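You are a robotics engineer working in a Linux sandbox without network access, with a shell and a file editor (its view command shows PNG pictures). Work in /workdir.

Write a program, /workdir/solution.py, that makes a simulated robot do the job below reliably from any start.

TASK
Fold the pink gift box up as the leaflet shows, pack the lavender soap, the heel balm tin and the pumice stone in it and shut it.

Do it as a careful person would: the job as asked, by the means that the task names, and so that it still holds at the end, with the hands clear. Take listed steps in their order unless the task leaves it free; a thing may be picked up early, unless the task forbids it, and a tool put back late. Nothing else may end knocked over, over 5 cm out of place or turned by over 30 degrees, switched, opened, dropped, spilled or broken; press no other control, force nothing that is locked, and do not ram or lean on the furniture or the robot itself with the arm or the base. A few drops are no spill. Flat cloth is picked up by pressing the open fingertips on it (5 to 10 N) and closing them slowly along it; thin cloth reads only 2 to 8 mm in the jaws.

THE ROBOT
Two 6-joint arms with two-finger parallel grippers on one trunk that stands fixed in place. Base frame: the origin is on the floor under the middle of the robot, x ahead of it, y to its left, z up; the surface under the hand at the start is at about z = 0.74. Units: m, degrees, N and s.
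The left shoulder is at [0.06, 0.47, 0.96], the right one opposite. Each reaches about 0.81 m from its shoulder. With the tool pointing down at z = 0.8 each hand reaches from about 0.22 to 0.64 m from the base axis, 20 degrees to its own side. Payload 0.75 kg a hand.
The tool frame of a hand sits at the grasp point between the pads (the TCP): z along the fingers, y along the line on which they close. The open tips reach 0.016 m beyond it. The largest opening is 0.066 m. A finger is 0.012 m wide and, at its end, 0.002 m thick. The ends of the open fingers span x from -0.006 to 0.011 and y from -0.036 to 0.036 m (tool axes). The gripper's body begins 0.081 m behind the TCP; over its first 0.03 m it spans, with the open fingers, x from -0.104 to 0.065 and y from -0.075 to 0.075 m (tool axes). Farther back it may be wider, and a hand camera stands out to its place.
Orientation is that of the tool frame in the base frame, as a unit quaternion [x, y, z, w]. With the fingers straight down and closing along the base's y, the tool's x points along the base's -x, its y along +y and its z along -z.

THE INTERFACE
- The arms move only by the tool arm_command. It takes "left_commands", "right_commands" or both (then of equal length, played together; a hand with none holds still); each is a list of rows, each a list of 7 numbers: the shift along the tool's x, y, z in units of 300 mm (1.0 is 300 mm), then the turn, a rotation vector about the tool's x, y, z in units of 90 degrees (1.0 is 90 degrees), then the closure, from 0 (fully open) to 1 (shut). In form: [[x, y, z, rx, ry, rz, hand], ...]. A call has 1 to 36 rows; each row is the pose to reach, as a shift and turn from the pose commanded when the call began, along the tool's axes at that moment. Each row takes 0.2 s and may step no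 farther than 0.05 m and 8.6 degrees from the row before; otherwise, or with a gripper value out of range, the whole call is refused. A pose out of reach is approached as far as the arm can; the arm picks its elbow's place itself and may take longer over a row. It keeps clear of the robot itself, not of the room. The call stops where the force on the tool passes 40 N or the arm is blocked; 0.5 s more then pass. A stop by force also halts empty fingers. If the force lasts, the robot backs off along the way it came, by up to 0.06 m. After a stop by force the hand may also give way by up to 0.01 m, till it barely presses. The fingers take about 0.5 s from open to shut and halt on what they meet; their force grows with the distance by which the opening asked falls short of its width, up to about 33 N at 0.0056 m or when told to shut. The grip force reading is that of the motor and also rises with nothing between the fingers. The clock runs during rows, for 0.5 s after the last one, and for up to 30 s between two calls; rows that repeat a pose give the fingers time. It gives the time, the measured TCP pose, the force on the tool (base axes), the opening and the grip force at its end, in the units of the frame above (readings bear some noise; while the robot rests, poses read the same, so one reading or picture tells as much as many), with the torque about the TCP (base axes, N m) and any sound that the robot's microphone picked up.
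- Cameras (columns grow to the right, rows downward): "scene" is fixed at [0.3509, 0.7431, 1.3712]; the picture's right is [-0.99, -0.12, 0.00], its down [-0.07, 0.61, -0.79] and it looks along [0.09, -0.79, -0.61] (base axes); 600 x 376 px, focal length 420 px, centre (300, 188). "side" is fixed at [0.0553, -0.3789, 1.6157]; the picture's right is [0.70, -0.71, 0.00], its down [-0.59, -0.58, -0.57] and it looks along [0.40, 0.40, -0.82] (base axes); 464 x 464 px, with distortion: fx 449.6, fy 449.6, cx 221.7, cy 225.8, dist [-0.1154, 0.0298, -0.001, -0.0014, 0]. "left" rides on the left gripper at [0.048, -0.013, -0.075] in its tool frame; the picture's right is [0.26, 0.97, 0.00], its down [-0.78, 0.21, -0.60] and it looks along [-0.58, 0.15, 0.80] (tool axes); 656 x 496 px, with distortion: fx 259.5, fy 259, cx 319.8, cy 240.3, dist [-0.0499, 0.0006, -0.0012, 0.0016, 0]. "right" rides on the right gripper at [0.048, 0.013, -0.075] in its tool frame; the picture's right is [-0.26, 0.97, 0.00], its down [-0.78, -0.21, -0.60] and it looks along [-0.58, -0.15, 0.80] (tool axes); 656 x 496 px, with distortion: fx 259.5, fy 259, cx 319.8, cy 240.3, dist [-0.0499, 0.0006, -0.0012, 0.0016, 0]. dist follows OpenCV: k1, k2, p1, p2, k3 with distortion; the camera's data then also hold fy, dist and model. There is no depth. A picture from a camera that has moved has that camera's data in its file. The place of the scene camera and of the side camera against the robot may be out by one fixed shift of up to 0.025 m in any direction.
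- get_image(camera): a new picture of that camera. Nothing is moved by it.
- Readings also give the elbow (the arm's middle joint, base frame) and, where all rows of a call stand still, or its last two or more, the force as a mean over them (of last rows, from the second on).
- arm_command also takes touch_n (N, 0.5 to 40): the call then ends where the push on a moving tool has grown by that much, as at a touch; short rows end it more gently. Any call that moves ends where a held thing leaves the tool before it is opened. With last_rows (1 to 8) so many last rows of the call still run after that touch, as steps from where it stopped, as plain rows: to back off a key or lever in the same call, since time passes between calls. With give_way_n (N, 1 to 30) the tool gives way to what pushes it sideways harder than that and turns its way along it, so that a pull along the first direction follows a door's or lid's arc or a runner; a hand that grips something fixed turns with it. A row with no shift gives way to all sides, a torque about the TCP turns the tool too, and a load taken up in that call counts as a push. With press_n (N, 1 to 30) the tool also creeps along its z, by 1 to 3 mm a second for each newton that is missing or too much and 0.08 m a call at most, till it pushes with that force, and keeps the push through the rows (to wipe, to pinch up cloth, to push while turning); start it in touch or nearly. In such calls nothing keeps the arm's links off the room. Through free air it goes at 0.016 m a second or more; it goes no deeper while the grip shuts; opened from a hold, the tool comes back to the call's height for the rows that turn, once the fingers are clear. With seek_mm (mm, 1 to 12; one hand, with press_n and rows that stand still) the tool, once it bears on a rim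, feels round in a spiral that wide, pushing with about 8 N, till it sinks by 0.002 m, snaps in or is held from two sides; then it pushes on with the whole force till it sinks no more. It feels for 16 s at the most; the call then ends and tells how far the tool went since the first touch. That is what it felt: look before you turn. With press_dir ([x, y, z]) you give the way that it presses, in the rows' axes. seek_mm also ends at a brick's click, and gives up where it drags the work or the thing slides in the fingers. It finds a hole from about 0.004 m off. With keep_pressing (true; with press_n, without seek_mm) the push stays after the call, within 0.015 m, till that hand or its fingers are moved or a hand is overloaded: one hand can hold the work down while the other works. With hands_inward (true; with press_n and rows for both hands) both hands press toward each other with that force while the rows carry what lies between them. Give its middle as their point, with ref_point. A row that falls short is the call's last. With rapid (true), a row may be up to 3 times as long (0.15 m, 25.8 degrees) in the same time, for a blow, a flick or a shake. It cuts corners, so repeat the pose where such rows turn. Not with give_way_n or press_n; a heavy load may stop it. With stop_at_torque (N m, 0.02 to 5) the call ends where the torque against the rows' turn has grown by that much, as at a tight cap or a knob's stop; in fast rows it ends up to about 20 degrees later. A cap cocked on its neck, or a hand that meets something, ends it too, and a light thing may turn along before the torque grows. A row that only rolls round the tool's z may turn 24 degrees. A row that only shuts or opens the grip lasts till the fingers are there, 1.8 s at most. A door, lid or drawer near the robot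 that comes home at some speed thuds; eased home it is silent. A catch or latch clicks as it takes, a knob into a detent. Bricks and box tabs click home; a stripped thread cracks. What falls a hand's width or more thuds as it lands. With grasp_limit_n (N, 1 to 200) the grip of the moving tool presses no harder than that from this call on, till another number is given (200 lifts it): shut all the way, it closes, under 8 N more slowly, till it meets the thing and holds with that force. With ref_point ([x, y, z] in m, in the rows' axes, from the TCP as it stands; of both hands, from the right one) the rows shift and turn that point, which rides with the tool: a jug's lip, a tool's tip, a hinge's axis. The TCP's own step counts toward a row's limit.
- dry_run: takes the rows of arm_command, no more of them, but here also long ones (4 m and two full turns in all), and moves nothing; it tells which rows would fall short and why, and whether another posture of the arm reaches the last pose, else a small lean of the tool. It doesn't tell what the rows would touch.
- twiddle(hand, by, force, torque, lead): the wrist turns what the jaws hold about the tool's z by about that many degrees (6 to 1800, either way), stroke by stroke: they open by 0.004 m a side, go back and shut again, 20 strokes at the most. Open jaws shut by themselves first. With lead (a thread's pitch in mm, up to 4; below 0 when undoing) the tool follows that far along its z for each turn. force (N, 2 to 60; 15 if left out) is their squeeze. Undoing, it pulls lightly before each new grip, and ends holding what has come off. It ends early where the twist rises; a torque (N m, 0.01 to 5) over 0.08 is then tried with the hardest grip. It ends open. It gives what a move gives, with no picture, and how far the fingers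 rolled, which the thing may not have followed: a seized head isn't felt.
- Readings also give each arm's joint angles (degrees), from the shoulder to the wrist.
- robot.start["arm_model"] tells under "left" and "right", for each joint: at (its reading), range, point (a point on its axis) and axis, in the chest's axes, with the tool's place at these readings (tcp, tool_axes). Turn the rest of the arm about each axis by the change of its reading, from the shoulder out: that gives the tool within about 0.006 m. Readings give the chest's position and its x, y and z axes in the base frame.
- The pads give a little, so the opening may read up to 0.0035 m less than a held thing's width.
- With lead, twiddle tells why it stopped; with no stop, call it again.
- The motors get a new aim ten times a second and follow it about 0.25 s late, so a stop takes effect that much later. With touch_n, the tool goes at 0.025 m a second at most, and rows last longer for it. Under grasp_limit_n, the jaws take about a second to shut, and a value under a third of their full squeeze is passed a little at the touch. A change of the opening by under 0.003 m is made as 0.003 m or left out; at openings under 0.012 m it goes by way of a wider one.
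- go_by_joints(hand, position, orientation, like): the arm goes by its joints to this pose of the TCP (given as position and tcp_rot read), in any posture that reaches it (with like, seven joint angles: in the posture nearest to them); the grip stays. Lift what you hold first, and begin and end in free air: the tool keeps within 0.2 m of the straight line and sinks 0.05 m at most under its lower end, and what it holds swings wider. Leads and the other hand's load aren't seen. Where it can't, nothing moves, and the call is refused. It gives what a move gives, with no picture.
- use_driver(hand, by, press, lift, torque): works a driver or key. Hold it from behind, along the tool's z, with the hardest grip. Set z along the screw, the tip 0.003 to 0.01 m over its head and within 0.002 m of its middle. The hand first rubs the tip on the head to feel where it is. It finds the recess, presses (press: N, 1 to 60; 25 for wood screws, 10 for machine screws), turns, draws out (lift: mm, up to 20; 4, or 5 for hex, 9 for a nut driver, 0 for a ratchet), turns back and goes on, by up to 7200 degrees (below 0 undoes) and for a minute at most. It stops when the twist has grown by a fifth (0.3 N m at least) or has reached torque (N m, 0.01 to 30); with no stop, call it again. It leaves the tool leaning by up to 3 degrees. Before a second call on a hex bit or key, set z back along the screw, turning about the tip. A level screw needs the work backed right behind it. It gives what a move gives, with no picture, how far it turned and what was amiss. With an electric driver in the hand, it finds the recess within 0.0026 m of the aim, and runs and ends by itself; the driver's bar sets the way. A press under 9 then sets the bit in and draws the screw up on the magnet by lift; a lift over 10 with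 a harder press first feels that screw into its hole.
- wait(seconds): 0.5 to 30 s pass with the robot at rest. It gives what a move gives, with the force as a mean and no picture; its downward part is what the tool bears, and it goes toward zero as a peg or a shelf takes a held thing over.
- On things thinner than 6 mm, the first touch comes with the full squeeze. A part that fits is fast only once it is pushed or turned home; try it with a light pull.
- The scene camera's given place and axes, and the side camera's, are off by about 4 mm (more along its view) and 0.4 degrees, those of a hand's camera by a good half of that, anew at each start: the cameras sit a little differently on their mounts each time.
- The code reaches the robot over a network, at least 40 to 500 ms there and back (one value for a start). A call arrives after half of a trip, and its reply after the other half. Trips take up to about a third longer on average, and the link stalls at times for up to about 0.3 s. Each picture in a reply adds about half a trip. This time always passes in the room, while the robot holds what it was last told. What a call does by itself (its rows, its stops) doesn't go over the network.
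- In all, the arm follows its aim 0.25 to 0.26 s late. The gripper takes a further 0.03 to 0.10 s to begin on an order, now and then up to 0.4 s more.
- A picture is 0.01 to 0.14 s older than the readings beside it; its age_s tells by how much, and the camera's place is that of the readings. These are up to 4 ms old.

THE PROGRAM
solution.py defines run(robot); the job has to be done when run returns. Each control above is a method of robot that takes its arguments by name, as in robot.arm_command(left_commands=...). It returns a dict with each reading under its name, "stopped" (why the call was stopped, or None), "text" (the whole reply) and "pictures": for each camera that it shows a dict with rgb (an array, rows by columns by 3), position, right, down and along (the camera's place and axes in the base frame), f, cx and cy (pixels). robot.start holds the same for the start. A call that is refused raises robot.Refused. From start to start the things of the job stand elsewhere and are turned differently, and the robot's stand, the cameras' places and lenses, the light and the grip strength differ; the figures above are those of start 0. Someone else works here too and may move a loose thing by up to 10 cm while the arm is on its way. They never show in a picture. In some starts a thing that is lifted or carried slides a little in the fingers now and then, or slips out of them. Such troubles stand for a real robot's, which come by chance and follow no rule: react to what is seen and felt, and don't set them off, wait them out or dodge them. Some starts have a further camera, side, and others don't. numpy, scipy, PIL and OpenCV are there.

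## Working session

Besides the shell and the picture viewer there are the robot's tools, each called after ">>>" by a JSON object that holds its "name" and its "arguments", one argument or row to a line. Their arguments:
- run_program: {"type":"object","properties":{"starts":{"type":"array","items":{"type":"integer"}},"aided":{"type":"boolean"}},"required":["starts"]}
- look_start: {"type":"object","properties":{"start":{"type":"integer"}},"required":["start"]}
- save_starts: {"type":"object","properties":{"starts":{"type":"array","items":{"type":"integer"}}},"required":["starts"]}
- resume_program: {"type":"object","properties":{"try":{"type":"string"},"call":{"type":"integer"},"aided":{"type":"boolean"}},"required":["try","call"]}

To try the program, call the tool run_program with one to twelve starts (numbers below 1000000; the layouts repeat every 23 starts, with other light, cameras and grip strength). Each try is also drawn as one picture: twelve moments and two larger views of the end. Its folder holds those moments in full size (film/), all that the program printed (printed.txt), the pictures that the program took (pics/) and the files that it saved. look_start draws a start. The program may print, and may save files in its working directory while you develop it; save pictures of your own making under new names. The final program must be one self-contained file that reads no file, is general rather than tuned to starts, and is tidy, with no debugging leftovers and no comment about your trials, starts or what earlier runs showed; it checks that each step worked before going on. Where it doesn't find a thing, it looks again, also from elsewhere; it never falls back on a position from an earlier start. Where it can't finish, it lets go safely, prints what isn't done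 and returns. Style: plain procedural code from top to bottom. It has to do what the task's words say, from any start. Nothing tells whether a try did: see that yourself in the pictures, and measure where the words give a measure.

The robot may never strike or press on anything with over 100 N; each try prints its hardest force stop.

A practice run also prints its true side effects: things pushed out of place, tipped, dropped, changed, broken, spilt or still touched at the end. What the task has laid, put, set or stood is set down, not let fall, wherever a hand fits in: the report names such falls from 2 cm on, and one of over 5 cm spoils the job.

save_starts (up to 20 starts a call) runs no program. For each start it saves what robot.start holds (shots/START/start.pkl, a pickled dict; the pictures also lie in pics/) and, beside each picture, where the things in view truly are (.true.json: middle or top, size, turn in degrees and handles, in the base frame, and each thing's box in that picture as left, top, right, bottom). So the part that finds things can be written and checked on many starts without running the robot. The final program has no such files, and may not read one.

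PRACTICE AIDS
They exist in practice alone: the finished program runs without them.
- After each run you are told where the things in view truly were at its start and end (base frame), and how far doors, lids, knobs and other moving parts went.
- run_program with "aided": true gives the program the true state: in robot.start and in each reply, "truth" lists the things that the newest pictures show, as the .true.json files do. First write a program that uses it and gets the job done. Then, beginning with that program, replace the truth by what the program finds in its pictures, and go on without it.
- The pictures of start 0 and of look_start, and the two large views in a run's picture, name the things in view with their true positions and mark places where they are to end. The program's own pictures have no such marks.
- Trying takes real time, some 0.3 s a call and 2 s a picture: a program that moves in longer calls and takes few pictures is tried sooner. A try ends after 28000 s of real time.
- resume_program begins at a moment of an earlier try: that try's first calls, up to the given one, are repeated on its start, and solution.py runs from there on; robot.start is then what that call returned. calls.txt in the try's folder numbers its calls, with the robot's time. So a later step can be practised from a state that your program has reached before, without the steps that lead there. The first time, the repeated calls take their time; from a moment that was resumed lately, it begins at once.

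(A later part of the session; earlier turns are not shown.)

```bash
cd /workdir && cat p2_vision.py
```

```text
# ---------------------------------------------------------------- pictures

def picture(camera):
    """A new picture without distortion: its camera's true pose and what its colours show."""
    shot = call('get_image', camera=camera)['pictures'][camera]
    f, centre = shot['f'], np.array([shot['cx'], shot['cy']])
    K = np.array([[f, 0, centre[0]], [0, shot.get('fy', f), centre[1]], [0, 0, 1]])
    rgb = cv2.undistort(np.ascontiguousarray(shot['rgb']), K, np.array(shot.get('dist', [0.0] * 5)), None,
                        np.array([[f, 0, centre[0]], [0, f, centre[1]], [0, 0, 1]]))
    R = Rotation.from_matrix(np.column_stack([shot['right'], shot['down'], shot['along']])).as_matrix()
    t = np.array(shot['position']) * 1000
    pic = dict(camera=camera, f=f, centre=centre, **colours(rgb))
    if camera not in HANDS:
        return dict(pic, R=link['scene'][0] @ R, t=link['scene'][0] @ t + link['scene'][1])
    p0, R0 = read_pose(camera)
    pic.update(joints=joints(camera), seat=(R0.T @ R, R0.T @ (t - p0)))
    return on_hand(pic, arms[camera]['offset'], arms[camera]['mount'])


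def on_hand(pic, offset, mount):
    """Places a hand's picture, for these joint offsets and this shift and turn of its camera."""
    p, R, _ = forward(pic['camera'], pic['joints'] + offset)
    return dict(pic, R=R @ rotation(mount[3:]) @ pic['seat'][0], t=p + R @ (pic['seat'][1] + mount[:3]))


def colours(rgb):
    """Sorts the pixels by colour, with the table as the reference for the camera's colour cast."""
    r, g, b = cv2.split(cv2.GaussianBlur(rgb.astype(np.float32), (0, 0), 0.7) + 8)
    redness, yellowness = np.log(r / g), np.log(g / b)
    table = (redness < -0.18) & (g > 60)
    light = 120.0
    if table.mean() > 0.02:
        redness -= np.clip(np.median(redness[table]) + 0.39, -0.1, 0.15)
        yellowness -= np.clip(np.median(yellowness[table]) - 0.03, -0.1, 0.17)
        light = np.median(g[table])
    pink = (redness > 0.13) & (redness > yellowness * 2 + 0.15) & (yellowness > -0.2 - redness / 8) & (r > 70)
    green = (redness < -0.15) & (yellowness > 0.25)
    teal = (redness < -0.17) & ~green
    purple = (yellowness < -0.18) & ~pink & (b > 70)
    return dict(pink=pink, teal=teal, green=green, purple=purple, glare=(r > 250) & ~teal, dark=g < 0.55 * light,
                contrast=g * (np.exp(redness) - 1), evidence=pink.astype(np.float32) - teal,
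                brightness=np.maximum(r, g))


def project(pic, points):
    q = (points - pic['t']) @ pic['R']
    return pic['f'] * q[..., :2] / np.maximum(q[..., 2:], 10) + pic['centre']


def edge_normals(pic, points, directions):
    along = project(pic, points + directions) - project(pic, points)
    return along[:, ::-1] * [1, -1] / (np.linalg.norm(along, axis=1)[:, None] + 1e-9)


def pick_pixels(layer, uv):
    return cv2.remap(layer.astype(np.float32), uv.astype(np.float32), None, cv2.INTER_LINEAR)


def from_above(pic, layer, cell, height):
    """A layer of a picture laid out on a level plane: rows along x from 0, columns along y from -600."""
    x, y = np.mgrid[0:900:cell, -600:650:cell]
    points = np.dstack([x, y, np.full(x.shape, height)])
    return pick_pixels(layer, project(pic, points)) * ((points - pic['t']) @ pic['R'][:, 2] > 10)


# ---------------------------------------------------------------- seeing the box
# A shape is the box's x, y, z, roll, pitch and yaw, followed by the angles of HINGES.

def present_shape():
    x, y, yaw = box['pose']
    return np.array([x, y, TABLE, 0, 0, yaw] + [box['angles'][name] for name in HINGES], float)


def shape_frame(shape):
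    return rotation(np.radians([shape[3], shape[4], 0])) @ turn(Z, shape[5]), shape[:3]


def outline(shape):
    """The outline samples of a shape in the base frame, and their panels' orientations."""
    Rb, tb = shape_frame(shape)
    poses = panel_poses(dict(zip(HINGES, shape[6:]))).values()
    R = np.array([Rb @ R for R, _ in poses])[SAMPLE_PANEL]
    t = np.array([Rb @ t + tb for _, t in poses])[SAMPLE_PANEL]
    return np.einsum('nij,nj->ni', R, SAMPLE_PLACE) + t, R


def silhouette(size, uv):
    mask = np.zeros(size, np.uint8)
    for k in range(len(PANELS)):
        cv2.fillPoly(mask, [np.int32(np.round(uv[SAMPLE_PANEL == k] * 8))], 1, shift=3)
    return mask


def match_edges(pic, points, R, width):
    """Pairs the samples on the silhouette with the pink-to-teal edges within width pixels of them."""
    uv = project(pic, points)
    normal = edge_normals(pic, points, np.einsum('nij,nj->ni', R, SAMPLE_ALONG))
    across = uv[:, None] + np.array([-3.0, 3.0])[:, None] * normal[:, None]
    without_slits = cv2.morphologyEx(silhouette(pic['pink'].shape, uv), cv2.MORPH_CLOSE, np.ones((7, 7), np.uint8))
    inside = pick_pixels(without_slits, across)
    sense = np.round(inside[:, 0] - inside[:, 1])
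    normal = normal * sense[:, None]
    seen = (uv > 4).all(1) & (uv < np.array(pic['pink'].shape[::-1]) - 5).all(1)
    index = np.flatnonzero(SAMPLE_USABLE & (sense != 0) & seen & ((points - pic['t']) @ pic['R'][:, 2] > 40))
    if not len(index):
        return index, uv[index], normal[index], 0, 0
    uv, normal = uv[index], normal[index]
    half_thickness = np.abs(((project(pic, points[index] + R[index, :, 2]) - uv) * normal).sum(1))
    steps = np.arange(-width - 3, width + 3.1, 0.5)
    line = uv[:, None] + (steps + half_thickness[:, None])[..., None] * normal[:, None]
    contrast, card, table = (pick_pixels(layer, line) for layer in
                             (pic['contrast'], pic['pink'] | pic['glare'], pic['teal']))
    drop = contrast[:, 3:-7] - contrast[:, 7:-3]
    merit = drop * (card[:, :-10] > 0.5) * (table[:, 10:] > 0.5) * np.exp(-(steps[5:-5] / width) ** 2 / 2)
    best = np.clip(merit.argmax(1), 1, merit.shape[1] - 2)
    before, peak, after = (drop[np.arange(len(best)), best + k] for k in (-1, 0, 1))
    off = steps[5:-5][best] + np.clip(0.25 * (before - after) / np.minimum(before - 2 * peak + after, -1e-3), -0.5, 0.5)
    found = merit.max(1) > 8
    fits = found & (np.abs(off) < 2)
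    clear = ((card + table)[:, [len(steps) // 2 - 6, len(steps) // 2 + 6]] > 0.5).all(1)
    return index[found], (uv + off[:, None] * normal)[found], normal[found], fits.sum(), (fits | clear).sum()


def refine(pics, shape, spread, widths=(10, 6, 4, 3, 3), play=0.7):
    """Fits a shape to the edges in pictures. Each number may move by about its spread, and each
    picture by play pixels. Also gives how many edge samples fit, and their share of those in view."""
    free = np.flatnonzero(spread)
    prior, shape = shape, shape.copy()
    firmness = np.r_[1 / spread[free], np.full(2 * len(pics), 1 / play)]
    for width in widths:
        points, R = outline(shape)
        nudged = [outline(shape + 0.01 * np.eye(len(shape))[k])[0] for k in free]
        A, b, fitting, visible = [], [], 0, 0
        for n, pic in enumerate(pics):
            index, target, normal, fits, clear = match_edges(pic, points, R, width)
            uv = project(pic, points[index])
            shifts = np.zeros((len(index), 2 * len(pics)))
            shifts[:, 2 * n:2 * n + 2] = normal
            slopes = [((project(pic, other[index]) - uv) * normal).sum(1) * 100 for other in nudged]
            A.append(np.column_stack(slopes + [shifts]))
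            b.append(((target - uv) * normal).sum(1))
            fitting, visible = fitting + fits, visible + clear
        A, b = np.vstack(A), np.concatenate(b)
        pull = np.r_[(prior - shape)[free], np.zeros(2 * len(pics))] * firmness ** 2
        step = np.zeros(len(firmness))
        for scale in (width, width / 2, width / 4):
            weight = 0.5 / (1 + ((A @ step - b) / scale) ** 2)
            step = np.linalg.solve(A.T @ (A * weight[:, None]) + np.diag(firmness ** 2), A.T @ (b * weight) + pull)
        shape[free] += step[:len(free)]
    return shape, fitting, fitting / max(visible, 1)


def search(pics, shape, reach, turns):
    """Slides and turns a shape over the table to where it covers most pink and least table."""
    cell, half = 4, 90
    maps = [from_above(pic, pic['evidence'], cell, TABLE) for pic in pics]
    x, y = np.mgrid[0:900:cell, -600:650:cell]
    too_far = np.hypot(x - shape[0], y - shape[1]) > reach
    best, most = shape, -np.inf
    for change in turns:
        trial = shape.copy()
        trial[5] = (shape[5] + change + 180) % 360 - 180
        points, total = outline(trial)[0], 0
        for pic, evidence in zip(pics, maps):
            rays = points - pic['t']
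            shadow = pic['t'] + rays * ((TABLE - pic['t'][2]) / np.minimum(rays[:, 2], -20))[:, None]
            stencil = silhouette((2 * half + 1,) * 2, (shadow - shape[:3])[:, 1::-1] / cell + half)
            total = total + cv2.filter2D(evidence, -1, np.float32(stencil), borderType=cv2.BORDER_CONSTANT)
        total[too_far] = -np.inf
        k = total.argmax()
        if total.flat[k] > most:
            trial[:2] = x.flat[k], y.flat[k]
            best, most = trial, total.flat[k]
    return best


def scan(pics, shape, hinge):
    """Swings one hinge to where the shape covers most pink and least table."""
    k, best, most = 6 + HINGES.index(hinge), shape, -np.inf
    for angle in np.r_[shape[k], np.arange(-40 if 'ear' in hinge else 0, 116, 4.0)]:
        trial = shape.copy()
        trial[k] = angle
        points = outline(trial)[0]
        total = sum(pic['evidence'][silhouette(pic['pink'].shape, project(pic, points)) > 0].sum() for pic in pics)
        total -= 5 * abs(angle - shape[k])
        if total > most:
            best, most = trial, total
    return best


def look(*hands, bent=()):
    """Measures the box anew with the scene camera and these hands; bent names the hinges worked on."""
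    pics = [picture(camera) for camera in ('scene', *hands)]
    last = present_shape()
    rigid = np.r_[8, 8, 0, 0, 0, 4, np.zeros(len(HINGES))]
    supple = rigid + np.r_[np.zeros(6), [10 if name in bent else 1.5 * (abs(box['angles'][name]) > 4) for name in HINGES]]
    fits = []
    for reach in (0, 200):
        shape = search(pics, last, reach, np.arange(-45, 46, 5)) if reach else last
        shape = refine(pics, shape, rigid, (12, 8, 5))[0]
        for hinge in bent:
            shape = scan(pics, shape, hinge)
        fits.append(refine(pics, shape, supple))
        if fits[-1][1] > 40 and fits[-1][2] > 0.85:
            break
    shape, count, share = max(fits, key=lambda fit: fit[1])
    if count < 40 or share < 0.65:
        raise Trouble('the box is not seen clearly')
    box.update(pose=shape[[0, 1, 5]], angles=dict(zip(HINGES, shape[6:])))


def look_before_touching(*hands):
    before = box['pose']
    look(*hands)
    if np.abs(box['pose'] - before).max() > 12:
        raise Trouble('the box has been moved')


def survey(bent=()):
    """Measures the box from the lookouts, and from other places if it isn't seen well there."""
    park(*HANDS)
    for shift in (None, np.array([-50, 0, 40]), np.array([60, 40, -20])):
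        try:
            if shift is not None:
                swing(left=lookout('left', shift), right=lookout('right', shift * [1, -1, 1]))
            return look(*HANDS, bent=bent if shift is None else (*bent, *HINGES))
        except Trouble as trouble:
            print(f'Looking again: {trouble}')
    raise Stuck('the box cannot be made out')


# ---------------------------------------------------------------- calibration

def see_flat(pic, tilt):
    """The pose that the flat blank seems to have in one picture and the edges that fit it, or None."""
    shape = search([pic], present_shape(), 130, np.arange(-12, 13, 3))
    spread = np.r_[30, 30, 25, tilt, tilt, 5, np.zeros(len(HINGES))]
    shape, count, share = refine([pic], shape, spread, (20, 14, 8, 5, 3, 3, 3), play=0.01)
    if count < 30 or share < 0.82:
        return None
    index, target, normal, _, _ = match_edges(pic, *outline(shape), 3)
    return dict(pic=pic, pose=shape_frame(shape), points=SAMPLE_PLACE[index], target=target, normal=normal)


def find_mount(pics):
    """How far a hand's camera sits from its nominal place, judged by where it sees the open fingers."""
    corners = np.array([[16, 53.2, -20], [10, 33, 16], [-1, 32.8, 16], [-20.9, 39.7, -30]])
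    samples = [((a + s * (b - a)) * [1, side, 1], (a - b) * [side, 1, side] / 50)
               for side in (-1, 1) for a, b, count in zip(corners, corners[1:], (10, 4, 10))
               for s in np.linspace(0.15, 0.85, count)]
    points, directions = map(np.array, zip(*samples))
    pic = dict(pics[0], R=pics[0]['seat'][0], t=pics[0]['seat'][1])
    brightness, shift = np.mean([each['brightness'] for each in pics], axis=0), ZERO
    for width in (16, 12, 8, 5, 3):
        uv, normal = project(pic, points - shift), edge_normals(pic, points - shift, directions)
        steps = np.arange(-width - 1, width + 1.1, 0.25)
        profile = pick_pixels(brightness, uv[:, None] + steps[:, None] * normal[:, None])
        target = uv + steps[4:-4][(profile[:, 8:] - profile[:, :-8]).argmax(1)][:, None] * normal
        shift = least_squares(lambda m: np.r_[((project(pic, points - m) - target) * normal).sum(1), m / 2],
                              shift, loss='cauchy', f_scale=width / 4).x
    return shift


def solve_calibration(views, mounts):
    """Fits the blank's pose and each arm's joint offsets and camera mount to the edges seen.
    Gives each view's misfit in pixels."""
    prior = np.r_[box['pose'], np.ravel([np.r_[np.zeros(6), mounts[hand], ZERO] for hand in HANDS])]
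    spread = np.r_[30, 30, 5, np.tile(np.r_[np.radians([0.9, 0.7, 0.8, 2.2, 2.2, 2.2]), [0.4] * 3, [0.004] * 3], 2)]

    def misfits(v):
        own, errors = dict(zip(HANDS, v[3:].reshape(2, 2, 6))), []
        for view in views:
            uv = project(on_hand(view['pic'], *own[view['pic']['camera']]),
                         view['points'] @ turn(Z, v[2]).T + [v[0], v[1], TABLE])
            errors.append(((uv - view['target']) * view['normal']).sum(1))
        return errors

    def costs(u):
        errors = np.concatenate(misfits(prior + u * spread))
        return np.r_[errors / np.sqrt(9 + 4 * np.abs(errors)), u]

    v = prior + least_squares(costs, np.zeros(len(prior)), ftol=1e-4).x * spread
    box['pose'] = v[:3]
    for hand, (offset, mount) in zip(HANDS, v[3:].reshape(2, 2, 6)):
        arms[hand].update(aim=arms[hand]['aim'] + offset - arms[hand]['offset'], offset=offset, mount=mount)
    return [np.median(np.abs(errors)) for errors in misfits(v)]


def calibrate():
    """Finds the flat blank and uses it as a target to calibrate both arms and the scene camera."""
    box.update(pose=np.array([400.0, 0.0, 0.0]), angles=dict.fromkeys(HINGES, 0.0))
    park(*HANDS)
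    pics = [picture(camera) for camera in ('scene', *HANDS)]
    box['pose'] = search(pics, present_shape(), 400, np.arange(-180, 180, 5))[[0, 1, 5]]
    views, mounts, misfits = [], dict.fromkeys(HANDS, ZERO), []
    for hand, s in (('left', 1), ('right', -1)):
        over, pics = np.array([min(box['pose'][0], 440), np.clip(box['pose'][1], -60, 60), TABLE]), []
        for target in (waypoint(over + [-20, s * 70, 150], lean(20, s * 124, 180 - s * 31)),
                       waypoint(over + [-30, s * 40, 100], lean(22, s * 104, s * 90)),
                       waypoint(over + [50, s * 90, 130], lean(17, s * 110, s * 100)),
                       waypoint(over + [-10, s * 50, 130], lean(20, s * 110, -s * 110)),
                       waypoint(over + [-90, s * 30, 120], lean(20, s * 120, 180)), lookout(hand)):
            if posture(hand, target['p'], target['R']) is None:
                continue
            swing(**{hand: target})
            pics.append(picture(hand))
            mounts[hand], view = find_mount(pics), see_flat(pics[-1], 4)
            if view:
                views.append(view)
                misfits = solve_calibration(views, mounts)
        if sum(view['pic']['camera'] == hand for view in views) < 3:
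            raise Trouble(f'the {hand} camera sees too little of the blank')
    if max(misfits) > 1.8:
        del views[np.argmax(misfits)]
        if max(solve_calibration(views, mounts)) > 1.8:
            raise Trouble('the views of the blank disagree')
    link['scene'] = (np.eye(3), ZERO)
    view = see_flat(picture('scene'), 0.5)
    if not view:
        raise Trouble('the scene camera sees too little of the blank')
    (Rb, tb), (R, t) = box_frame(), view['pose']
    link['scene'] = (Rb @ R.T, tb - Rb @ R.T @ t)


# ---------------------------------------------------------------- seeing the gifts

def find_gifts(pic):
    """name: (x, y, heading of the long side) of each gift that lies in full view in a picture."""
    cell = 2
    other = ~(pic['teal'] | pic['pink'] | pic['dark']) | pic['green'] | pic['purple']
    other, green, purple, ground = (from_above(pic, layer, cell, TABLE + 13) > 0.5 for layer in
                                    (other, pic['green'], pic['purple'], pic['teal'] | pic['pink']))
    disc = cv2.getStructuringElement(cv2.MORPH_ELLIPSE, (5, 5))
    blobs = cv2.morphologyEx(cv2.morphologyEx(np.uint8(other), cv2.MORPH_OPEN, disc), cv2.MORPH_CLOSE, disc)
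    gifts = {}
    for contour in cv2.findContours(blobs, cv2.RETR_EXTERNAL, cv2.CHAIN_APPROX_NONE)[0]:
        if not 1100 < cv2.contourArea(contour) * cell ** 2 < 7000:
            continue
        blob = cv2.fillConvexPoly(np.zeros_like(blobs), cv2.convexHull(contour), 1)
        ring = cv2.dilate(blob, disc, iterations=3) > cv2.dilate(blob, disc)
        places = np.argwhere(blob) * cell + [0, -600]
        variance, axes = np.linalg.eigh(np.cov(places.T))
        name = ('heel balm tin' if green[blob > 0].mean() > 0.3 else
                'lavender soap' if purple[blob > 0].mean() > 0.2 else 'pumice stone')
        clear = ground[ring].mean()
        if variance[0] > 50 and clear > gifts.get(name, (0.55,))[0]:
            gifts[name] = (clear, np.r_[places.mean(0), np.degrees(np.arctan2(axes[1, 1], axes[0, 1]))])
    return {name: pose for name, (_, pose) in gifts.items()}
```

```bash
cd /workdir && cat p3_ops.py
```

```text
# ---------------------------------------------------------------- holding and moving the box

def angle(name):
    return box['angles'][name]


def other(hand):
    return 'right' if hand == 'left' else 'left'


def pin(hand, x, y, R, force=12, z=3):
    """Presses the card down with shut fingertips."""
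    spot, tip = np.array([x, y, z]), low_corner(R)
    swing(**{hand: at(spot + 115 * Z, R, tip, grip=OPEN)})
    look_before_touching(hand)
    go(hand, at(spot + 70 * Z, R, tip, grip=0, rows=4), at(spot + 10 * Z, R, tip, step=15))
    settle(hand, 3, 1)
    go(hand, at(spot, R, tip, step=4), waypoint(push=-force * Z, rows=2))


def pinch(hand, point, R, gap=36, check=False):
    """Takes an upright wall between the fingertips."""
    swing(**{hand: at(point + 75 * Z, R, grip=gap)})
    if check:
        look_before_touching(hand)
    go(hand, at(point + 32 * Z, R), at(point, R, step=10))
    settle(hand, 2.5, 1)
    grasp(hand, 'card')


def unpinch(hand):
    go(hand, waypoint(grip=30, push=ZERO, rows=4), waypoint(by=30 * Z, step=10), waypoint(by=45 * Z))


def side_grip(tilt):
    """Tool over a side wall, leaning along it toward the front."""
    return frame(sin(tilt) * Y - cos(tilt) * Z, -X)


def poses_toward(goal):
    count = int(max(2, np.linalg.norm(goal[:2] - box['pose'][:2]) / 12, abs(goal[2] - box['pose'][2]) / 2.5))
    return np.linspace(box['pose'], goal, count + 1)[1:]


def drag(goal):
    """Slides the blank under two fingertips, one on the lid and one on the front wall."""
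    x, _, yaw = box['pose']
    spots, leans = {}, {}
    for hand, y, tilt, toward in (('left', 160, 14, 120), ('right', -100, 22, -120)):
        spots[hand] = np.array([np.clip((390 - x + y * sin(yaw)) / cos(yaw), -50, 50), y, 3])
        leans[hand] = lean(tilt, toward - yaw, 180 - yaw)

    def on_spot(hand, height, **more):
        return at(spots[hand] + height * Z, leans[hand], low_corner(leans[hand]), **more)

    swing(**{hand: on_spot(hand, 115, grip=OPEN) for hand in HANDS})
    look_before_touching(*HANDS)
    move({hand: [on_spot(hand, 70, grip=0, rows=4), on_spot(hand, 10, step=15), on_spot(hand, 0, step=4),
                 waypoint(push=-7 * Z, rows=2)] for hand in HANDS})

    def pull(by):
        return waypoint(by=by, push=-7 * Z + 4.5 * by / (np.linalg.norm(by) + 1), step=40)

    def shortfall(hand):
        p, R = tool(hand)
        return (places[hand][-1] - p - R @ low_corner(leans[hand])) * [1, 1, 0]

    places = {hand: [box_frame()[0] @ spots[hand] + box_frame()[1]] for hand in HANDS}
    for box['pose'] in poses_toward(goal):
        for hand in HANDS:
            places[hand].append(box_frame()[0] @ spots[hand] + box_frame()[1])
    move({hand: [pull(by) for by in np.diff(places[hand], axis=0)] for hand in HANDS})
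    for _ in range(2):
        if max(np.linalg.norm(shortfall(hand)) for hand in HANDS) > 4:
            move({hand: [waypoint(by=shortfall(hand), rows=2)] for hand in HANDS})
    move({hand: [waypoint(by=(tool(hand)[0] - aimed(hand)[0]) * [1, 1, 0], push=-7 * Z, rows=2)] for hand in HANDS})
    lift(*HANDS)


def slide(goal):
    """Slides the box by its near side."""
    point, R = np.array([-91.5, -10, 32]), side_grip(25)
    pinch('right', point, R, check=True)
    way = []
    for box['pose'] in poses_toward(goal):
        way.append(at(point + Z, R))
    go('right', *way)
    settle('right')
    unpinch('right')


def bring(goal):
    """Puts the box where both hands can work on it."""
    for attempt in range(5):
        if (np.abs(box['pose'] - goal) < np.array([9, 13, 4]) * (1 + attempt / 4)).all():
            return
        (slide if angle('near side') > 65 else drag)(goal)
        survey()
    raise Trouble('the box does not stay where it is put')


# ---------------------------------------------------------------- folding

def rest_angle(bent_to):
    """The angle to which a crease springs back."""
    return 0.55 * (bent_to - 11)


def tip_blank(top=52):
    """Starts the far side's crease: pins that side and lifts the blank's near edge with one fingertip."""
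    hand, u, length, thrust = 'right', -X, 231, 8
    hinge, R = np.array([91.5, -30, 1.5]), astride(-X, 8, 18, 1)
    tip, down = low_corner(R, OPEN / 2), -sin(13) * u - cos(13) * Z
    pin('left', 103, 40, lean(17, 90, 90), 14)
    look(hand)
    outside = hinge + (length + 4) * u
    swing(right=at(outside + 100 * Z, R, tip, grip=OPEN))
    go(hand, at(outside + 40 * Z, R, tip), at(outside + 6 * Z, R, tip, step=10))
    settle(hand)
    go(hand, at(outside - 2 * Z, R, tip, push=-Z, step=3))
    # Unload the joints' friction upward, then push against the edge by the shoulder's swivel alone.
    relax(hand)
    J = forward(hand, arms[hand]['aim'])[2]
    arms[hand]['lag'] = 0.5 * softness(hand, arms[hand]['aim'])[1] * np.tanh(np.linalg.solve(J, np.r_[Z, ZERO]) * 2000)
    swivel = J[:3, 0] / np.linalg.norm(J[:3, 0])
    go(hand, waypoint(), waypoint(push=4 * swivel * np.sign(swivel[0]), rows=3))
    arms[hand]['aim'] = joints(hand) + arms[hand]['offset']
    start = fingertip(hand, tip)

    def arc(a, force):
        e, n = raised(u, a)
        point = start + ((start - hinge) @ u) * (e - u) + np.interp(a, [12, 40], [0, 12]) * down
        return at(point, R, tip, push=-force * e + min(1, a / 10) * n, step=16)

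    go(hand, arc(0, thrust), waypoint(), *[arc(a, np.interp(a, [20, 45], [thrust, 3])) for a in (1, 2.5, *np.linspace(5, top, 14))],
       waypoint(rows=8), *[arc(a, 0) for a in np.linspace(top, 15, 9)])
    lift('left')
    go(hand, *[arc(a, 0) for a in (11, 7, 3)], at(outside + 10 * u + 10 * Z, R, tip, push=ZERO, step=8), waypoint(by=90 * Z))
    box['angles']['far side'] = rest_angle(top)


def rock(name, holder, spot, point, R, top, goal, give=None):
    """Starts a crease: one hand pins the flap, the other takes a side wall and tips the box over the crease.
    give holds the angles by which creases between the flap and the floor bend along."""
    hand, rest = other(holder), rest_angle(top)

    def tipped(a, give=None):
        Rp, tp = panel_poses({name: a, **{k: v * min(1, a / 14) for k, v in (give or {}).items()}})[name]
        return at(Rp.T @ (point - tp), Rp.T @ R, step=20)

    pin(holder, *spot, 14)
    look(hand)
    pinch(hand, point, R)
    go(hand, *[tipped(a, give) for a in np.linspace(0, top, 11)[1:]], waypoint(rows=8),
       *[tipped(a) for a in np.linspace(top - 5, rest, 5)])
    box['angles'][name] = rest
    lift(holder, by=110)
    box['pose'] = goal
    go(hand, *[tipped(a) for a in np.linspace(0.7 * rest, 0, 5)])
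    unpinch(hand)


def overfold(name, hand, spot, along, length, tilt, sideways, sense, target):
    """Gets a fingertip under a started flap and bends it so far over that it springs back to target."""
    _, hinge, u, _ = PANELS[name]
    hinge, R = hinge + along * np.abs(np.cross(Z, u)), astride(u, tilt, sideways, sense)
    down, first = -sin(tilt + 5) * u - cos(tilt + 5) * Z, max(12, angle(name) - 5)
    top = min(170, link['bent_to'].get(name, 14) + (target - (angle(name) if name in link['bent_to'] else 0)) / 0.64)

    def arc(a, inward=0.0, press=0.0, step=8):
        e, n = raised(u, a)
        grip = np.interp(a, [60, 110], [OPEN, 22])
        reach = (length - 11) * e if a > 85 - tilt else length * e + min(12, 0.75 * length * sin(a)) * down
        return at(hinge + reach - 1.5 * n, R, low_corner(R, sense * grip / 2), grip=grip,
                  push=press * n - inward * e, step=step)

    def reached():
        d = fingertip(hand, low_corner(R, sense * opening(hand) / 2)) - hinge
        return (np.degrees(np.arctan2(d[2], d @ u) + 1.5 / np.hypot(d[2], d @ u)) + 90) % 360 - 90

    pin(other(hand), *spot)
    look(hand)
    beside = dict(arc(first), by=box_frame()[0] @ (10 * u))
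    swing(**{hand: dict(beside, p=beside['p'] + beside['by'] + 95 * Z)})
    go(hand, dict(beside, by=beside['by'] + 20 * Z, step=25), beside)
    settle(hand)
    middle = max(first, 70)
    go(hand, *[arc(a, np.interp(a, [35, 70], [5, 0]), np.interp(a, [first, first + 20], [0, 3]), 5)
               for a in np.linspace(first, middle, 8)],
       *[arc(a, press=3) for a in np.linspace(middle + 10, top, 8)])
    extra = 0
    for _ in range(3):
        if top - reached() > 2:
            extra += min(top - reached(), 8)
            go(hand, arc(top + extra, press=3))
    call('wait', seconds=6)
    link['bent_to'][name], box['angles'][name] = reached(), target
    box['angles'].update({ear: -12 for ear in HINGES if PANELS[ear][0] == name})
    go(hand, *[arc(a, step=10) for a in np.linspace(top - 10, 75, 6)],
       at(hinge + 0.35 * length * u + 90 * Z, R, low_corner(R, sense * OPEN / 2), grip=OPEN))
    lift(other(hand), by=110)


def fold_ear(hand, name, top=148):
    """Pinches an ear of an upright side and turns it inward about its crease."""
    sx, sy = np.sign(PANELS[name][1][:2])

    def grip_at(a, z=33, **more):
        d = np.array([-sx * sin(a), sy * cos(a), 0])
        return at(np.array([sx * 91.5, sy * 73.3, z]) + 36 * d, frame(-Z, np.cross(-Z, sx * d)), **more)

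    first = angle(name)
    swing(**{hand: grip_at(first, 110, grip=48)})
    go(hand, grip_at(first, 62), grip_at(first, step=10))
    settle(hand, 2.5, 1)
    grasp(hand, name)
    for a0, a1 in ((first, 80), (80, top)):
        go(hand, *[grip_at(a) for a in np.linspace(a0, a1, 15)[1:]])
        box['angles'][name] = rest_angle(a1)
    call('wait', seconds=4)
    if opening(hand) < 0.8:
        raise Trouble(f'the {name} slipped')
    go(hand, *[grip_at(a) for a in np.linspace(top, 86, 11)[1:]], waypoint(grip=30, rows=4),
       grip_at(86, 62, step=10), grip_at(86, 110))
    box['angles'][name] = 86
    link['ears'].add(name)


def fold_ears(hand, end):
    s = 1 if hand == 'left' else -1
    pin(other(hand), 0, -s * 135, lean(22, -s * 100, s * 100), 8)
    look(hand)
    for side in ('far', 'near'):
        if f'{side} {end} ear' not in link['ears']:
            fold_ear(hand, f'{side} {end} ear')
    lift(other(hand))


def on_inner_wall(wall, roll, r):
    """A point of the inner wall's outer face, r from its crease, and that wall's direction and normal."""
    e, n = raised(-Y, wall + roll)
    top = np.array([0, -76.5, 1.5]) + 48.2 * raised(-Y, wall)[0] + 6.7 * raised(-Y, wall + min(0.85 * roll, 90))[0]
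    return top + r * e - 1.5 * n, e, n


def raise_front():
    """Gets a fingertip under the started front wall and pushes it up against the ears."""
    hand, R = 'right', astride(-Y, 24, 6, -1)
    tip = low_corner(R, -OPEN / 2)

    def under(wall, roll, inward, press, depth):
        point, e, n = on_inner_wall(wall, roll, 46)
        return at(point + depth * R[:, 2], R, tip, push=press * n - inward * e, step=6)

    def behind(wall, roll, press, grip):
        point, _, n = on_inner_wall(wall, roll, 33)
        return at(point, R, low_corner(R, -grip / 2), grip=grip, push=press * n, step=8)

    pin('left', 0, 25, lean(32, 95, -95))
    look(hand, bent=['front wall', 'wall top'])
    first = np.clip(angle('front wall') - 8, 5, 25)
    beside = on_inner_wall(first, 0, 46)[0] + 9 * R[:, 2] - 14 * Y
    swing(right=at(beside + 90 * Z, R, tip, grip=OPEN))
    go(hand, at(beside + 20 * Z, R, tip), at(beside, R, tip, step=8))
    settle(hand)
    go(hand, under(first, 0, 2, 0, 9), under(first + 8, 10, 3, 1, 11), under(35, 15, 2, 2, 13), under(45, 15, 0, 2.5, 14),
       behind(60, 15, 2.5, 66), behind(75, 15, 2.5, 60), behind(88, 15, 3, 45), behind(90, 25, 4, 35), behind(90, 45, 4, 30))
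    call('wait', seconds=2)
    go(hand, behind(90, 25, 2, 35), behind(80, 15, 0, 45), behind(60, 10, 0, 66), behind(45, 5, 0, 66),
       at(np.array([0, -175, 75]), R, tip), waypoint(by=55 * Z))
    box['angles'].update({'front wall': 50, 'wall top': 18, 'inner wall': 2})
    lift('left')


def lock_front():
    """Rolls the inner wall over the ears between both fingers and works its tabs into their slots."""
    hand = 'right'

    def behind(wall, roll, press, grip=0, tilt=30, **more):
        point, _, n = on_inner_wall(wall, roll, 33)
        return at(point, astride(-Y, tilt, 6, -1), np.array([5.5, grip / 2 + 2, 16]), grip=grip, push=press * n, **more)

    def between(roll, z, press):
        point = on_inner_wall(90, roll, 35)[0]
        dy, dz = point[1:] - [-78, z]
        grip = np.hypot(dy, dz)
        return at(point, astride(-Y, np.degrees(np.arctan2(dz, dy)), 6, -1), np.array([5.5, grip / 2, 16]),
                  grip=grip, push=-press * Z, step=4, rows=2)

    def squeeze(tilt, y, press):
        return at(np.array([0, y, 15]), astride(-Y, tilt, 6, -1), grip=0, push=-press * Z, rows=3)

    pin('left', 0, 58, lean(36, 95, -95))
    look(hand, bent=['front wall', 'wall top'])
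    rolled = np.clip(angle('wall top') + angle('inner wall') - 15, 5, 65)
    swing(right=at(np.array([0, -175, 130]), astride(-Y, 30, 6, -1), grip=0))
    go(hand, waypoint(by=-65 * Z), *[behind(wall, max(roll, rolled), press, step=8) for wall, roll, press in
                                     ((40, 5, 0), (60, 10, 1.5), (75, 15, 2), (88, 25, 3))])
    go(hand, behind(90, max(50, rolled), 3, 0, 22, step=5), behind(90, 68, 3, 0, 10, step=5),
       behind(90, 68, 3, 58, 10, rows=6), behind(90, 70, 3, 58, 28, step=5))
    clicks = link['clicks']
    box['angles'].update({'front wall': 52, 'wall top': 55, 'inner wall': 22})
    go(hand, between(75, 40, 3), between(90, 32, 3), between(105, 25, 4), between(120, 21, 4), between(135, 19, 3),
       between(150, 20, 2))
    for tilt, y, press in ((-5, -67, 0), (2, -68, 0), (8, -70, 0), (3, -72, 5), (-2, -73, 12), (-7, -73, 16),
                           (0, -73, 20), (5, -73, 20), (-5, -73, 20)):
        go(hand, squeeze(tilt, y, press))
        if link['clicks'] >= clicks + 2:
            break
    link['locked'] = link['clicks'] > clicks or opening(hand) < 11
    go(hand, squeeze(0, -73, 5), waypoint(grip=40, push=ZERO, rows=4), waypoint(by=100 * Z))
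    if link['locked']:
        box['angles'].update(dict.fromkeys(['front wall', 'wall top', 'inner wall'], 90))
        R = astride(-Y, 5, 0, -1)
        go(hand, at(np.array([0, -72.5, 65]), R, grip=0, step=15), at(np.array([0, -72.5, 51]), R, step=4),
           waypoint(push=-14 * Z, rows=4), waypoint(push=ZERO), waypoint(by=70 * Z))
    lift('left')


# ---------------------------------------------------------------- packing
# For each gift: its spot in the box, its width, and its length.

GIFTS = {'heel balm tin': (-46, -18, 50, 50), 'pumice stone': (42, -19, 41, 62), 'lavender soap': (0, 35, 46, 72)}


def locate(name):
    """Looks for a gift from the scene camera and from several places over the table."""
    found = find_gifts(picture('scene')).get(name)
    for place in ((400, -250), (500, -250), (330, -300), (420, -400), (370, -60)):
        if found is not None:
            return found
        swing(right=waypoint(np.array([*place, TABLE + 220]), lean(8, -150, 180), grip=OPEN))
        found = find_gifts(picture('right')).get(name)
    if found is None:
        raise Trouble(f'the {name} is not in sight')
    return found


def grasp_of(name, place):
    """Orientation and fingertip point for taking a gift across its width."""
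    x, y, long_side = place
    closing = heading(90 if name == 'heel balm tin' else (long_side + 125) % 180 - 35)
    point = np.array([x, y, TABLE + 8])
    toward = np.degrees(np.arctan2(*(shoulder('right') - point)[1::-1]))
    for tilt in range(0, 41, 2):
        R = turn(heading(toward + 90), tilt) @ frame(-Z, closing)
        if all(posture('right', point + z * Z - R @ TIP + 20 * heading(toward + 180), R) is not None for z in (0, 90)):
            return point + 20 * abs(R[2, 1]) * Z, R
    raise Trouble(f'the {name} is out of reach')


def pack(name):
    hand, (x, y, width, _) = 'right', GIFTS[name]
    place = locate(name)
    for attempt in range(5):
        point, R = grasp_of(name, place)
        swing(right=waypoint(point + 90 * Z - R @ TIP, R, grip=OPEN))
        go(hand, waypoint(by=-40 * Z))
        settle(hand, 2.5, 1)
        seen = find_gifts(picture(hand)).get(name)
        steady = seen is not None and np.linalg.norm(seen[:2] - place[:2]) < 12
        if seen is None:
            go(hand, waypoint(by=60 * Z))
            park(hand)
        place = locate(name) if seen is None else seen
        if steady:
            break
    else:
        raise Trouble(f'the {name} is not where it was seen')
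    point, R = grasp_of(name, place)
    go(hand, waypoint(point + 30 * Z - R @ TIP, R, step=12))
    settle(hand)
    go(hand, waypoint(by=-30 * Z, step=8))
    settle(hand, 2.5, 1)
    grasp(hand, name, width - 1, 5)
    held = opening(hand)
    pitch = np.degrees(np.arctan2(R[2, 0], -R[2, 2]))
    level, spot = frame(-Z, Y) @ turn(Y, -pitch), np.array([x, y, 3 + point[2] - TABLE])
    try:
        go(hand, waypoint(by=25 * Z, step=10), waypoint(by=45 * Z, step=15))
        swing(right=at(spot + 72 * Z, level))
        look_before_touching('left')
        go(hand, at(spot + 52 * Z, level))
        settle(hand)
        go(hand, at(spot + 10 * Z, level, step=8), at(spot - Z, level, push=-Z, step=4))
    except Trouble:
        if opening(hand) > held - 5:
            swing(right=waypoint(point + 70 * Z - R @ TIP, R))
            go(hand, waypoint(by=-70 * Z, step=8), waypoint(grip=OPEN, rows=4))
        raise
    go(hand, at(spot, level, grip=width + 7, push=ZERO, rows=4), waypoint(by=50 * Z, step=10),
       at(np.array([x, y, 110]), level, grip=OPEN))
    seen = find_gifts(picture(hand)).get(name)
    if seen is not None and (np.abs(in_box(np.r_[seen[:2], TABLE])[:2]) < [75, 60]).all():
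        link['packed'].add(name)


# ---------------------------------------------------------------- shutting

def on_lid(wall, lid, r):
    """A point of the lid's outer face, r from its crease, and the lid's direction and normal."""
    e, n = raised(Y, wall + lid)
    return np.array([0, 76.5, 1.5]) + 48 * raised(Y, wall)[0] + r * e - 1.5 * n, e, n


def shut():
    """The left hand swings the lid over while the right one first steadies the box and then tucks the flap in."""
    ajar, tucking = max(angle('lid'), 0), lean(52, -90, 90)

    def lid(wall, a, r=115, tilt=40, press=2.5, draw=1.0, **more):
        point, e, n = on_lid(wall, a, r)
        return at(point, lean(tilt, 90, 90), np.array([10, 0, 16]), push=press * n + draw * e, **more)

    def flap(a, bend, r=26, press=0, gap=0):
        edge, _, n = on_lid(90, a, 143)
        e, inward = raised(Y, 90 + a + bend)
        return at(edge + 1.5 * n + r * e - (1.5 + gap) * inward, tucking, np.array([10, 0, 16]),
                  push=press * inward, step=8, rows=2)

    pinch('right', np.array([-91.5, -10, 42]), side_grip(50), check=True)
    go('right', waypoint(push=-8 * Z, rows=2))
    look('left', bent=['back wall', 'lid'])
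    start = angle('back wall') + ajar
    sweep = [lid(min(90, total - max(a, ajar)), max(a, ajar), r, tilt, press, step=12)
             for total, a, r, tilt, press in ((20, 0, 108, 60, 1), (37, 2, 108, 60, 1.5), (54, 4, 108, 60, 1.5),
                                              (68, 6, 109, 56, 1.5), (83, 8, 110, 52, 2), (98, 10, 111, 48, 2),
                                              (110, 20, 113, 44, 2.5), (122, 32, 115, 40, 2.5))
             if total > min(start - 15, 121)]
    behind = dict(sweep[0], p=sweep[0]['p'] + box_frame()[0] @ (68 * Y - 25 * Z * (start < 35)), push=ZERO, grip=0)
    swing(left=dict(behind, by=ZERO, p=behind['p'] + 80 * Z))
    go('left', dict(behind, step=20), waypoint(by=box_frame()[0] @ (-60 * Y), step=10), *sweep)
    back = -aimed('right')[1][:, 2]
    go('right', waypoint(grip=24, push=ZERO, rows=4), waypoint(by=50 * back, step=12), waypoint(by=60 * back))
    box['angles'].update({'back wall': 50, 'lid': 35})
    swing(right=at(np.array([0, -190, 150]), tucking, grip=0))
    go('left', lid(90, max(45, ajar), draw=0, step=8), lid(90, 62, draw=0.5, step=8))
    go('right', dict(flap(64, 70, gap=25), step=15))
    settle('right', 2)
    move({'left': [lid(90, 64, draw=2, rows=2)], 'right': [flap(64, 70), flap(64, 90, press=2), flap(64, 106, press=3)]})
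    move({'left': [lid(90, a, draw=2, step=8, rows=2) for a in (70, 74, 78)],
          'right': [flap(70, 106, press=3), flap(74, 105, 22, 3), flap(78, 103, 14, 3)]})
    back = -aimed('right')[1][:, 2]
    move({'left': [lid(90, 79, press=4, draw=0.5, rows=2)],
          'right': [waypoint(by=30 * back, push=ZERO, step=8), waypoint(by=50 * back)]})
    go('left', lid(90, 84, press=6, draw=0.5, step=8), lid(90, 90, press=6, draw=0.5, step=8), waypoint(push=-14 * Z, rows=4))
    call('wait', seconds=10)
    box['angles'].update({'back wall': 88, 'lid': 90, 'flap': 90})
    lift('left')


# ---------------------------------------------------------------- the job

def achieve(what, place, hinges, done, action, *arguments):
    """Does one step at its place on the table, looks at the result and tries again if need be."""
    for _ in range(4):
        try:
            bring(np.array(place, float))
            action(*arguments)
        except Trouble as trouble:
            print(f'{what}: {trouble}')
            back_off()
        survey(hinges)
        if done():
            return
    raise Stuck(what)


def start_crease(name, place, holder, spot, point, tilt, top, goal, give=None):
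    achieve(f'starting the crease of the {name}', place, [name], lambda: angle(name) > 7,
            rock, name, holder, spot, np.array(point), side_grip(tilt), top, np.array(goal, float), give)


def stand_up(name, place, hand, spot, approach, target, least):
    achieve(f'folding the {name}', place, [name], lambda: angle(name) > least,
            overfold, name, hand, spot, *approach, target)


def get_ready():
    for hand in HANDS:
        jump(hand, lookout(hand))
    for _ in range(3):
        try:
            return calibrate()
        except Trouble as trouble:
            print(f'Looking again: {trouble}')
    raise Stuck('finding the flat box')


def fold_sides():
    achieve('starting the crease of the far side', (405, 40, 0), ['far side'], lambda: angle('far side') > 7, tip_blank)
    stand_up('far side', (405, 40, 0), 'left', (-35, -15, lean(22, -113, 99), 10), (22, 48, 8, 28, -1), 86, 81)
    start_crease('near side', (402, 36, 0), 'left', (-102, 58, lean(18, 76, 40)), (91.5, -40, 28), 25, 46, (404, 10, 0))
    stand_up('near side', (406, 10, 0), 'right', (40, 14, lean(22, 85, -130), 10), (-20, 48, 8, 24, 1), 86, 81)


def fold_all_ears():
    for hand, end, place in (('left', 'back', (402, 10, 0)), ('right', 'front', (382, 0, 0))):
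        ears = {f'far {end} ear', f'near {end} ear'}
        achieve(f'folding the {end} ears in', place, sorted(ears), lambda: ears <= link['ears'], fold_ears, hand, end)


def fold_front():
    start_crease('front wall', (384, 4, 0), 'right', (0, -88, lean(26, -65, 166)), (-91.5, 18, 30), -35, 46, (388, 26, 0))
    hinges = ['front wall', 'wall top', 'inner wall']
    achieve('raising the front wall', (388, 26, 0), hinges, lambda: angle('front wall') > 35, raise_front)
    achieve('locking the inner wall', (388, 26, 0), hinges, lambda: link['locked'] and angle('front wall') > 82, lock_front)


def fold_lid():
    give = {'lid': 3, 'back wall': 1}
    start_crease('far wing', (405, -58, 0), 'left', (98, 200, lean(15, 90, -90)), (-91.5, 40, 28), 30, 42, (407, -58, 0), give)
    start_crease('near wing', (405, -58, 0), 'left', (-98, 200, lean(15, 110, -90)), (91.5, 20, 28), 22, 42, (390, -68, 0), give)
    start_crease('flap', (390, -68, 0), 'left', (0, 278, lean(15, 90, -90)), (-91.5, -25, 30), 50, 38, (405, -68, 0),
                 {'lid': 8, 'back wall': 5})
    spot = (18, 152, lean(33, -118, 180), 12)
    stand_up('near wing', (405, -68, 0), 'left', spot, (35, 40, 12, -6, -1), 93, 87)
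    stand_up('far wing', (405, -68, 0), 'left', spot, (32, 40, 10, 22, -1), 92, 87)
    stand_up('flap', (405, -68, 0), 'left', (-3, 187, lean(35, -119, 198), 14), (35, 40.3, 24, -3, 1), 68, 55)
    start_crease('back wall', (405, -68, 0), 'left', (0, 90, lean(22, 90, -90)), (-91.5, -30, 30), 50, 55, (380, -40, 0))


def pack_gifts():
    for name in GIFTS:
        achieve(f'packing the {name}', (380, -40, 0), [], lambda: name in link['packed'], pack, name)


def shut_lid():
    achieve('shutting the lid', (380, -40, 0), ['back wall', 'lid'], lambda: angle('back wall') + angle('lid') > 170, shut)


def run(robot):
    connect(robot)
    link.update(bent_to={}, ears=set(), locked=False, packed=set())
    steps = [(get_ready, 'finding the box'), (fold_sides, 'folding the sides'), (fold_all_ears, 'folding the ears'),
             (fold_front, 'folding the front wall'), (fold_lid, 'folding the lid'), (pack_gifts, 'packing the gifts'),
             (shut_lid, 'shutting the box')]
    for k, (step, _) in enumerate(steps):
        try:
            step()
        except (Trouble, Stuck) as reason:
            back_off()
            print(f'Stopped at: {reason}. Not done: ' + ', '.join(name for _, name in steps[k:]))
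            return
    print('The box is folded, packed and shut.')
```

```bash
cd /workdir && cat hook.py mk L ed.py
```

```text
# ================================================================ development hook
import pickle, time, sys, traceback
np.set_printoptions(linewidth=200, suppress=True, precision=1)
_D = dict(T={}, n=0, step=0, pics=0, looks=[], t0=time.time())
_f = open('log.txt', 'w')
def _log(*a): print(*a, file=_f, flush=True)
def _tn(n): return {'flap': 'lid flap'}.get(n, n.replace('near', 'left').replace('far', 'right').replace('wing', 'lid wing'))
def _sn(n): return ''.join(w[0] for w in n.split()) if ' ' in n else n
def _tpose():
    T = _D['T']
    if 'pink gift box' not in T: return None
    b = T['pink gift box']; return np.array([b['centre'][0] * 1000, b['centre'][1] * 1000, b['yaw']])
def _tang(*names): return ' '.join(f"{_sn(n)}={_D['T'][_tn(n)]['now']:.0f}" for n in names if _tn(n) in _D['T'])
def _caller(): return '/'.join([f.name for f in traceback.extract_stack() if not f.name.startswith(('_', '<')) and f.name not in ('go', 'move', 'call', 'run', 'achieve', 'start_crease', 'stand_up', 'look', 'look_before_touching')][-2:])
_call0, _look0, _achieve0, _picture0, _refine0, _solve0, _gifts0, _move0 = call, look, achieve, picture, refine, solve_calibration, find_gifts, move
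def _call(name, **k):
    _D['n'] += 1; rep = _call0(name, **k)
    for t in rep.get('truth', []) or []: _D['T'][t['name'].replace('pink gift box ', '')] = t
    if rep.get('stopped'): _log('   STOP', _D['n'], _caller(), rep['stopped'][:110])
    for l in rep['text'].split('\n'):
        if 'heard' in l or 'short' in l: _log('   TXT', _D['n'], _caller(), l[:150])
    if name == 'wait' and _D.get('hinges'): _log('   held', _tang(*_D['hinges']))
    return rep
def _move(ways):
    _move0(ways); c = _caller()
    for h in ways:
        e = tool(h)[0] - aimed(h)[0]; F = np.array(link['readings'][h + '_ft_force'])
        _D.setdefault('hist', []).append((h, arms[h]['aim'] - arms[h]['offset'], arms[h]['command'], joints(h), F, arms[h]['push'], arms[h]['lag']))
        if any(v in c for v in VERBOSE): _log('     .', _D['n'], c, h[0], 'tip', fingertip(h), 'err', e, 'F', F, f'w={opening(h):.1f}', _tang(*_D.get('hinges', [])), _tpose())
def _picture(camera):
    pic = _picture0(camera); _D['pics'] += 1; _D.setdefault('recent', []).append((_D['pics'], camera, pic['R'], pic['t'])); return pic
def _refine(*a, **k):
    r = _refine0(*a, **k); _D['fit'] = r[1:]; return r
def _look(*hands, bent=()):
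    _D['recent'] = []; before = present_shape(); ok = False
    try: _look0(*hands, bent=bent); ok = True
    finally:
        tp, T = _tpose(), _D['T']; truth = {n: T[_tn(n)]['now'] for n in HINGES if _tn(n) in T}
        _D['looks'].append(dict(pics=_D['recent'], before=before, bent=list(bent), after=present_shape(), pose=tp, angles=truth, where=_caller(), ok=ok))
        e = 0 * box['pose'] if tp is None else box['pose'] - tp
        odd = ' '.join(f'{_sn(n)}={angle(n):.0f}' + (f'({truth[n]:.0f})' if n in truth else '') for n in HINGES if n in bent or abs(angle(n) - truth.get(n, angle(n))) > 6)
        if len(hands) == 2 or not ok or np.abs(e).max() > 2.2 or _D['fit'][1] < 0.85:
            _log(f"  {len(_D['looks']) - 1} {_caller().split('/')[-1]}{'' if ok else ' FAILED'}", box['pose'], 'err', e, f"{_D['fit'][0]}/{_D['fit'][1]:.2f}", odd)
def _solve(views, mounts):
    w = _solve0(views, mounts)
    _D['cal'] = f"calib {np.array(w)} err {None if _tpose() is None else box['pose'] - _tpose()} " + ' '.join(f"{np.degrees(arms[h]['offset'])}{arms[h]['mount'][:3]}" for h in HANDS); return w
def _gifts(pic):
    g = _gifts0(pic); T = _D['T']
    _log('   gifts', _D['pics'], pic['camera'], *[f"{n[:4]} {p - np.r_[np.array(T[n]['centre'][:2]) * 1000, p[2] - (p[2] - T[n]['yaw'] + 90) % 180 + 90] if n in T else p}" for n, p in g.items()]); return g
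def _dump():
    pickle.dump(dict(looks=_D['looks'], hist=_D.get('hist'), views=_D.get('views'), arms=arms), open('looks.pkl', 'wb'))
class _End(BaseException): pass
def _achieve(what, place, hinges, *a):
    _D['step'] += 1
    if RESUME and _D['step'] < RESUME[1]: return
    if RESUME and _D['step'] == RESUME[1]:
        s = pickle.load(open(f'/workdir/runs/{RESUME[0]}/s{RESUME[1]}.pkl', 'rb')); arms.update(s['arms']); box.update(s['box']); link.update(s['link']); _D.update(n=s['n'], T=s['T'])
    if _D['step'] > LAST: raise _End
    if 'cal' in _D: _log(_D.pop('cal'))
    pickle.dump(dict(arms=arms, box=box, link={k: v for k, v in link.items() if k != 'robot'}, n=_D['n'], T=_D['T']), open(f"s{_D['step']}.pkl", 'wb')); _dump()
    _log(f"S{_D['step']} call {_D['n']} t={link['readings']['time_s']:.0f} real={time.time() - _D['t0']:.0f} {what}"); _D['hinges'] = hinges
    _achieve0(what, place, hinges, *a)
call, look, achieve, picture, refine, solve_calibration, find_gifts, move = _call, _look, _achieve, _picture, _refine, _solve, _gifts, _move
_print0, _run0 = print, run
def print(*a, **k):
    _print0(*a, **k)
    if 'file' not in k: _print0('!!', *a, file=_f, flush=True)
def run(robot):
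    global get_ready
    if RESUME: get_ready = lambda: box.update(angles={})
    for t in robot.start.get('truth', []) or []: _D['T'][t['name'].replace('pink gift box ', '')] = t
    _log('clock', time.strftime('%H:%M:%S'))
    try: _run0(robot)
    except _End: pass
    except Exception: _log(traceback.format_exc())
    _dump(); _log(f"END t={link['readings']['time_s']:.0f} real={time.time() - _D['t0']:.0f}", _tang(*HINGES), *[f"{n[:4]} {in_box(np.array(_D['T'][n]['centre']) * 1000)}" for n in GIFTS if n in _D['T'] and 'pose' in box])
#!/bin/bash
# ./mk [LAST] [RESUME] [VERBOSE]
cd /workdir; cat p1_base.py p2_vision.py p3_ops.py > main.py; python3 -m py_compile main.py
(cat main.py; echo; echo "LAST, RESUME, VERBOSE = ${1:-99}, ${2:-None}, ${3:-[]}"; cat hook.py) > solution.py; python3 -m py_compile solution.py
#!/bin/bash
# ./L pattern [width] [regex of move lines to show]
for d in $(ls -d /workdir/runs/${1}*); do echo "=== $(basename $d)"; sed 's/  */ /g; s/\[ /[/g; s/ \]/]/g; s/array//g; s/\([0-9]\)\.\([] ]\)/\1\2/g; s/; the commanded pose.*//; s/ (the readings.*//' $d/log.txt | awk -v p="${3:-NONE}" '!/^ \. / || $0 ~ p' | sed -E 's/^ \. ([0-9]+) [a-z_]+\//.\1 /' | cut -c1-${2:-120}; done
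def sub(path, *pairs):
    s = open(path).read()
    for a, b in zip(pairs[::2], pairs[1::2]):
        assert s.count(a) == 1, (s.count(a), a[:80])
        s = s.replace(a, b)
    open(path, 'w').write(s)
def between(path, a, b, new):
    s = open(path).read(); i = s.index(a); j = s.index(b, i) if b else len(s)
    open(path, 'w').write(s[:i] + new + s[j:])
```

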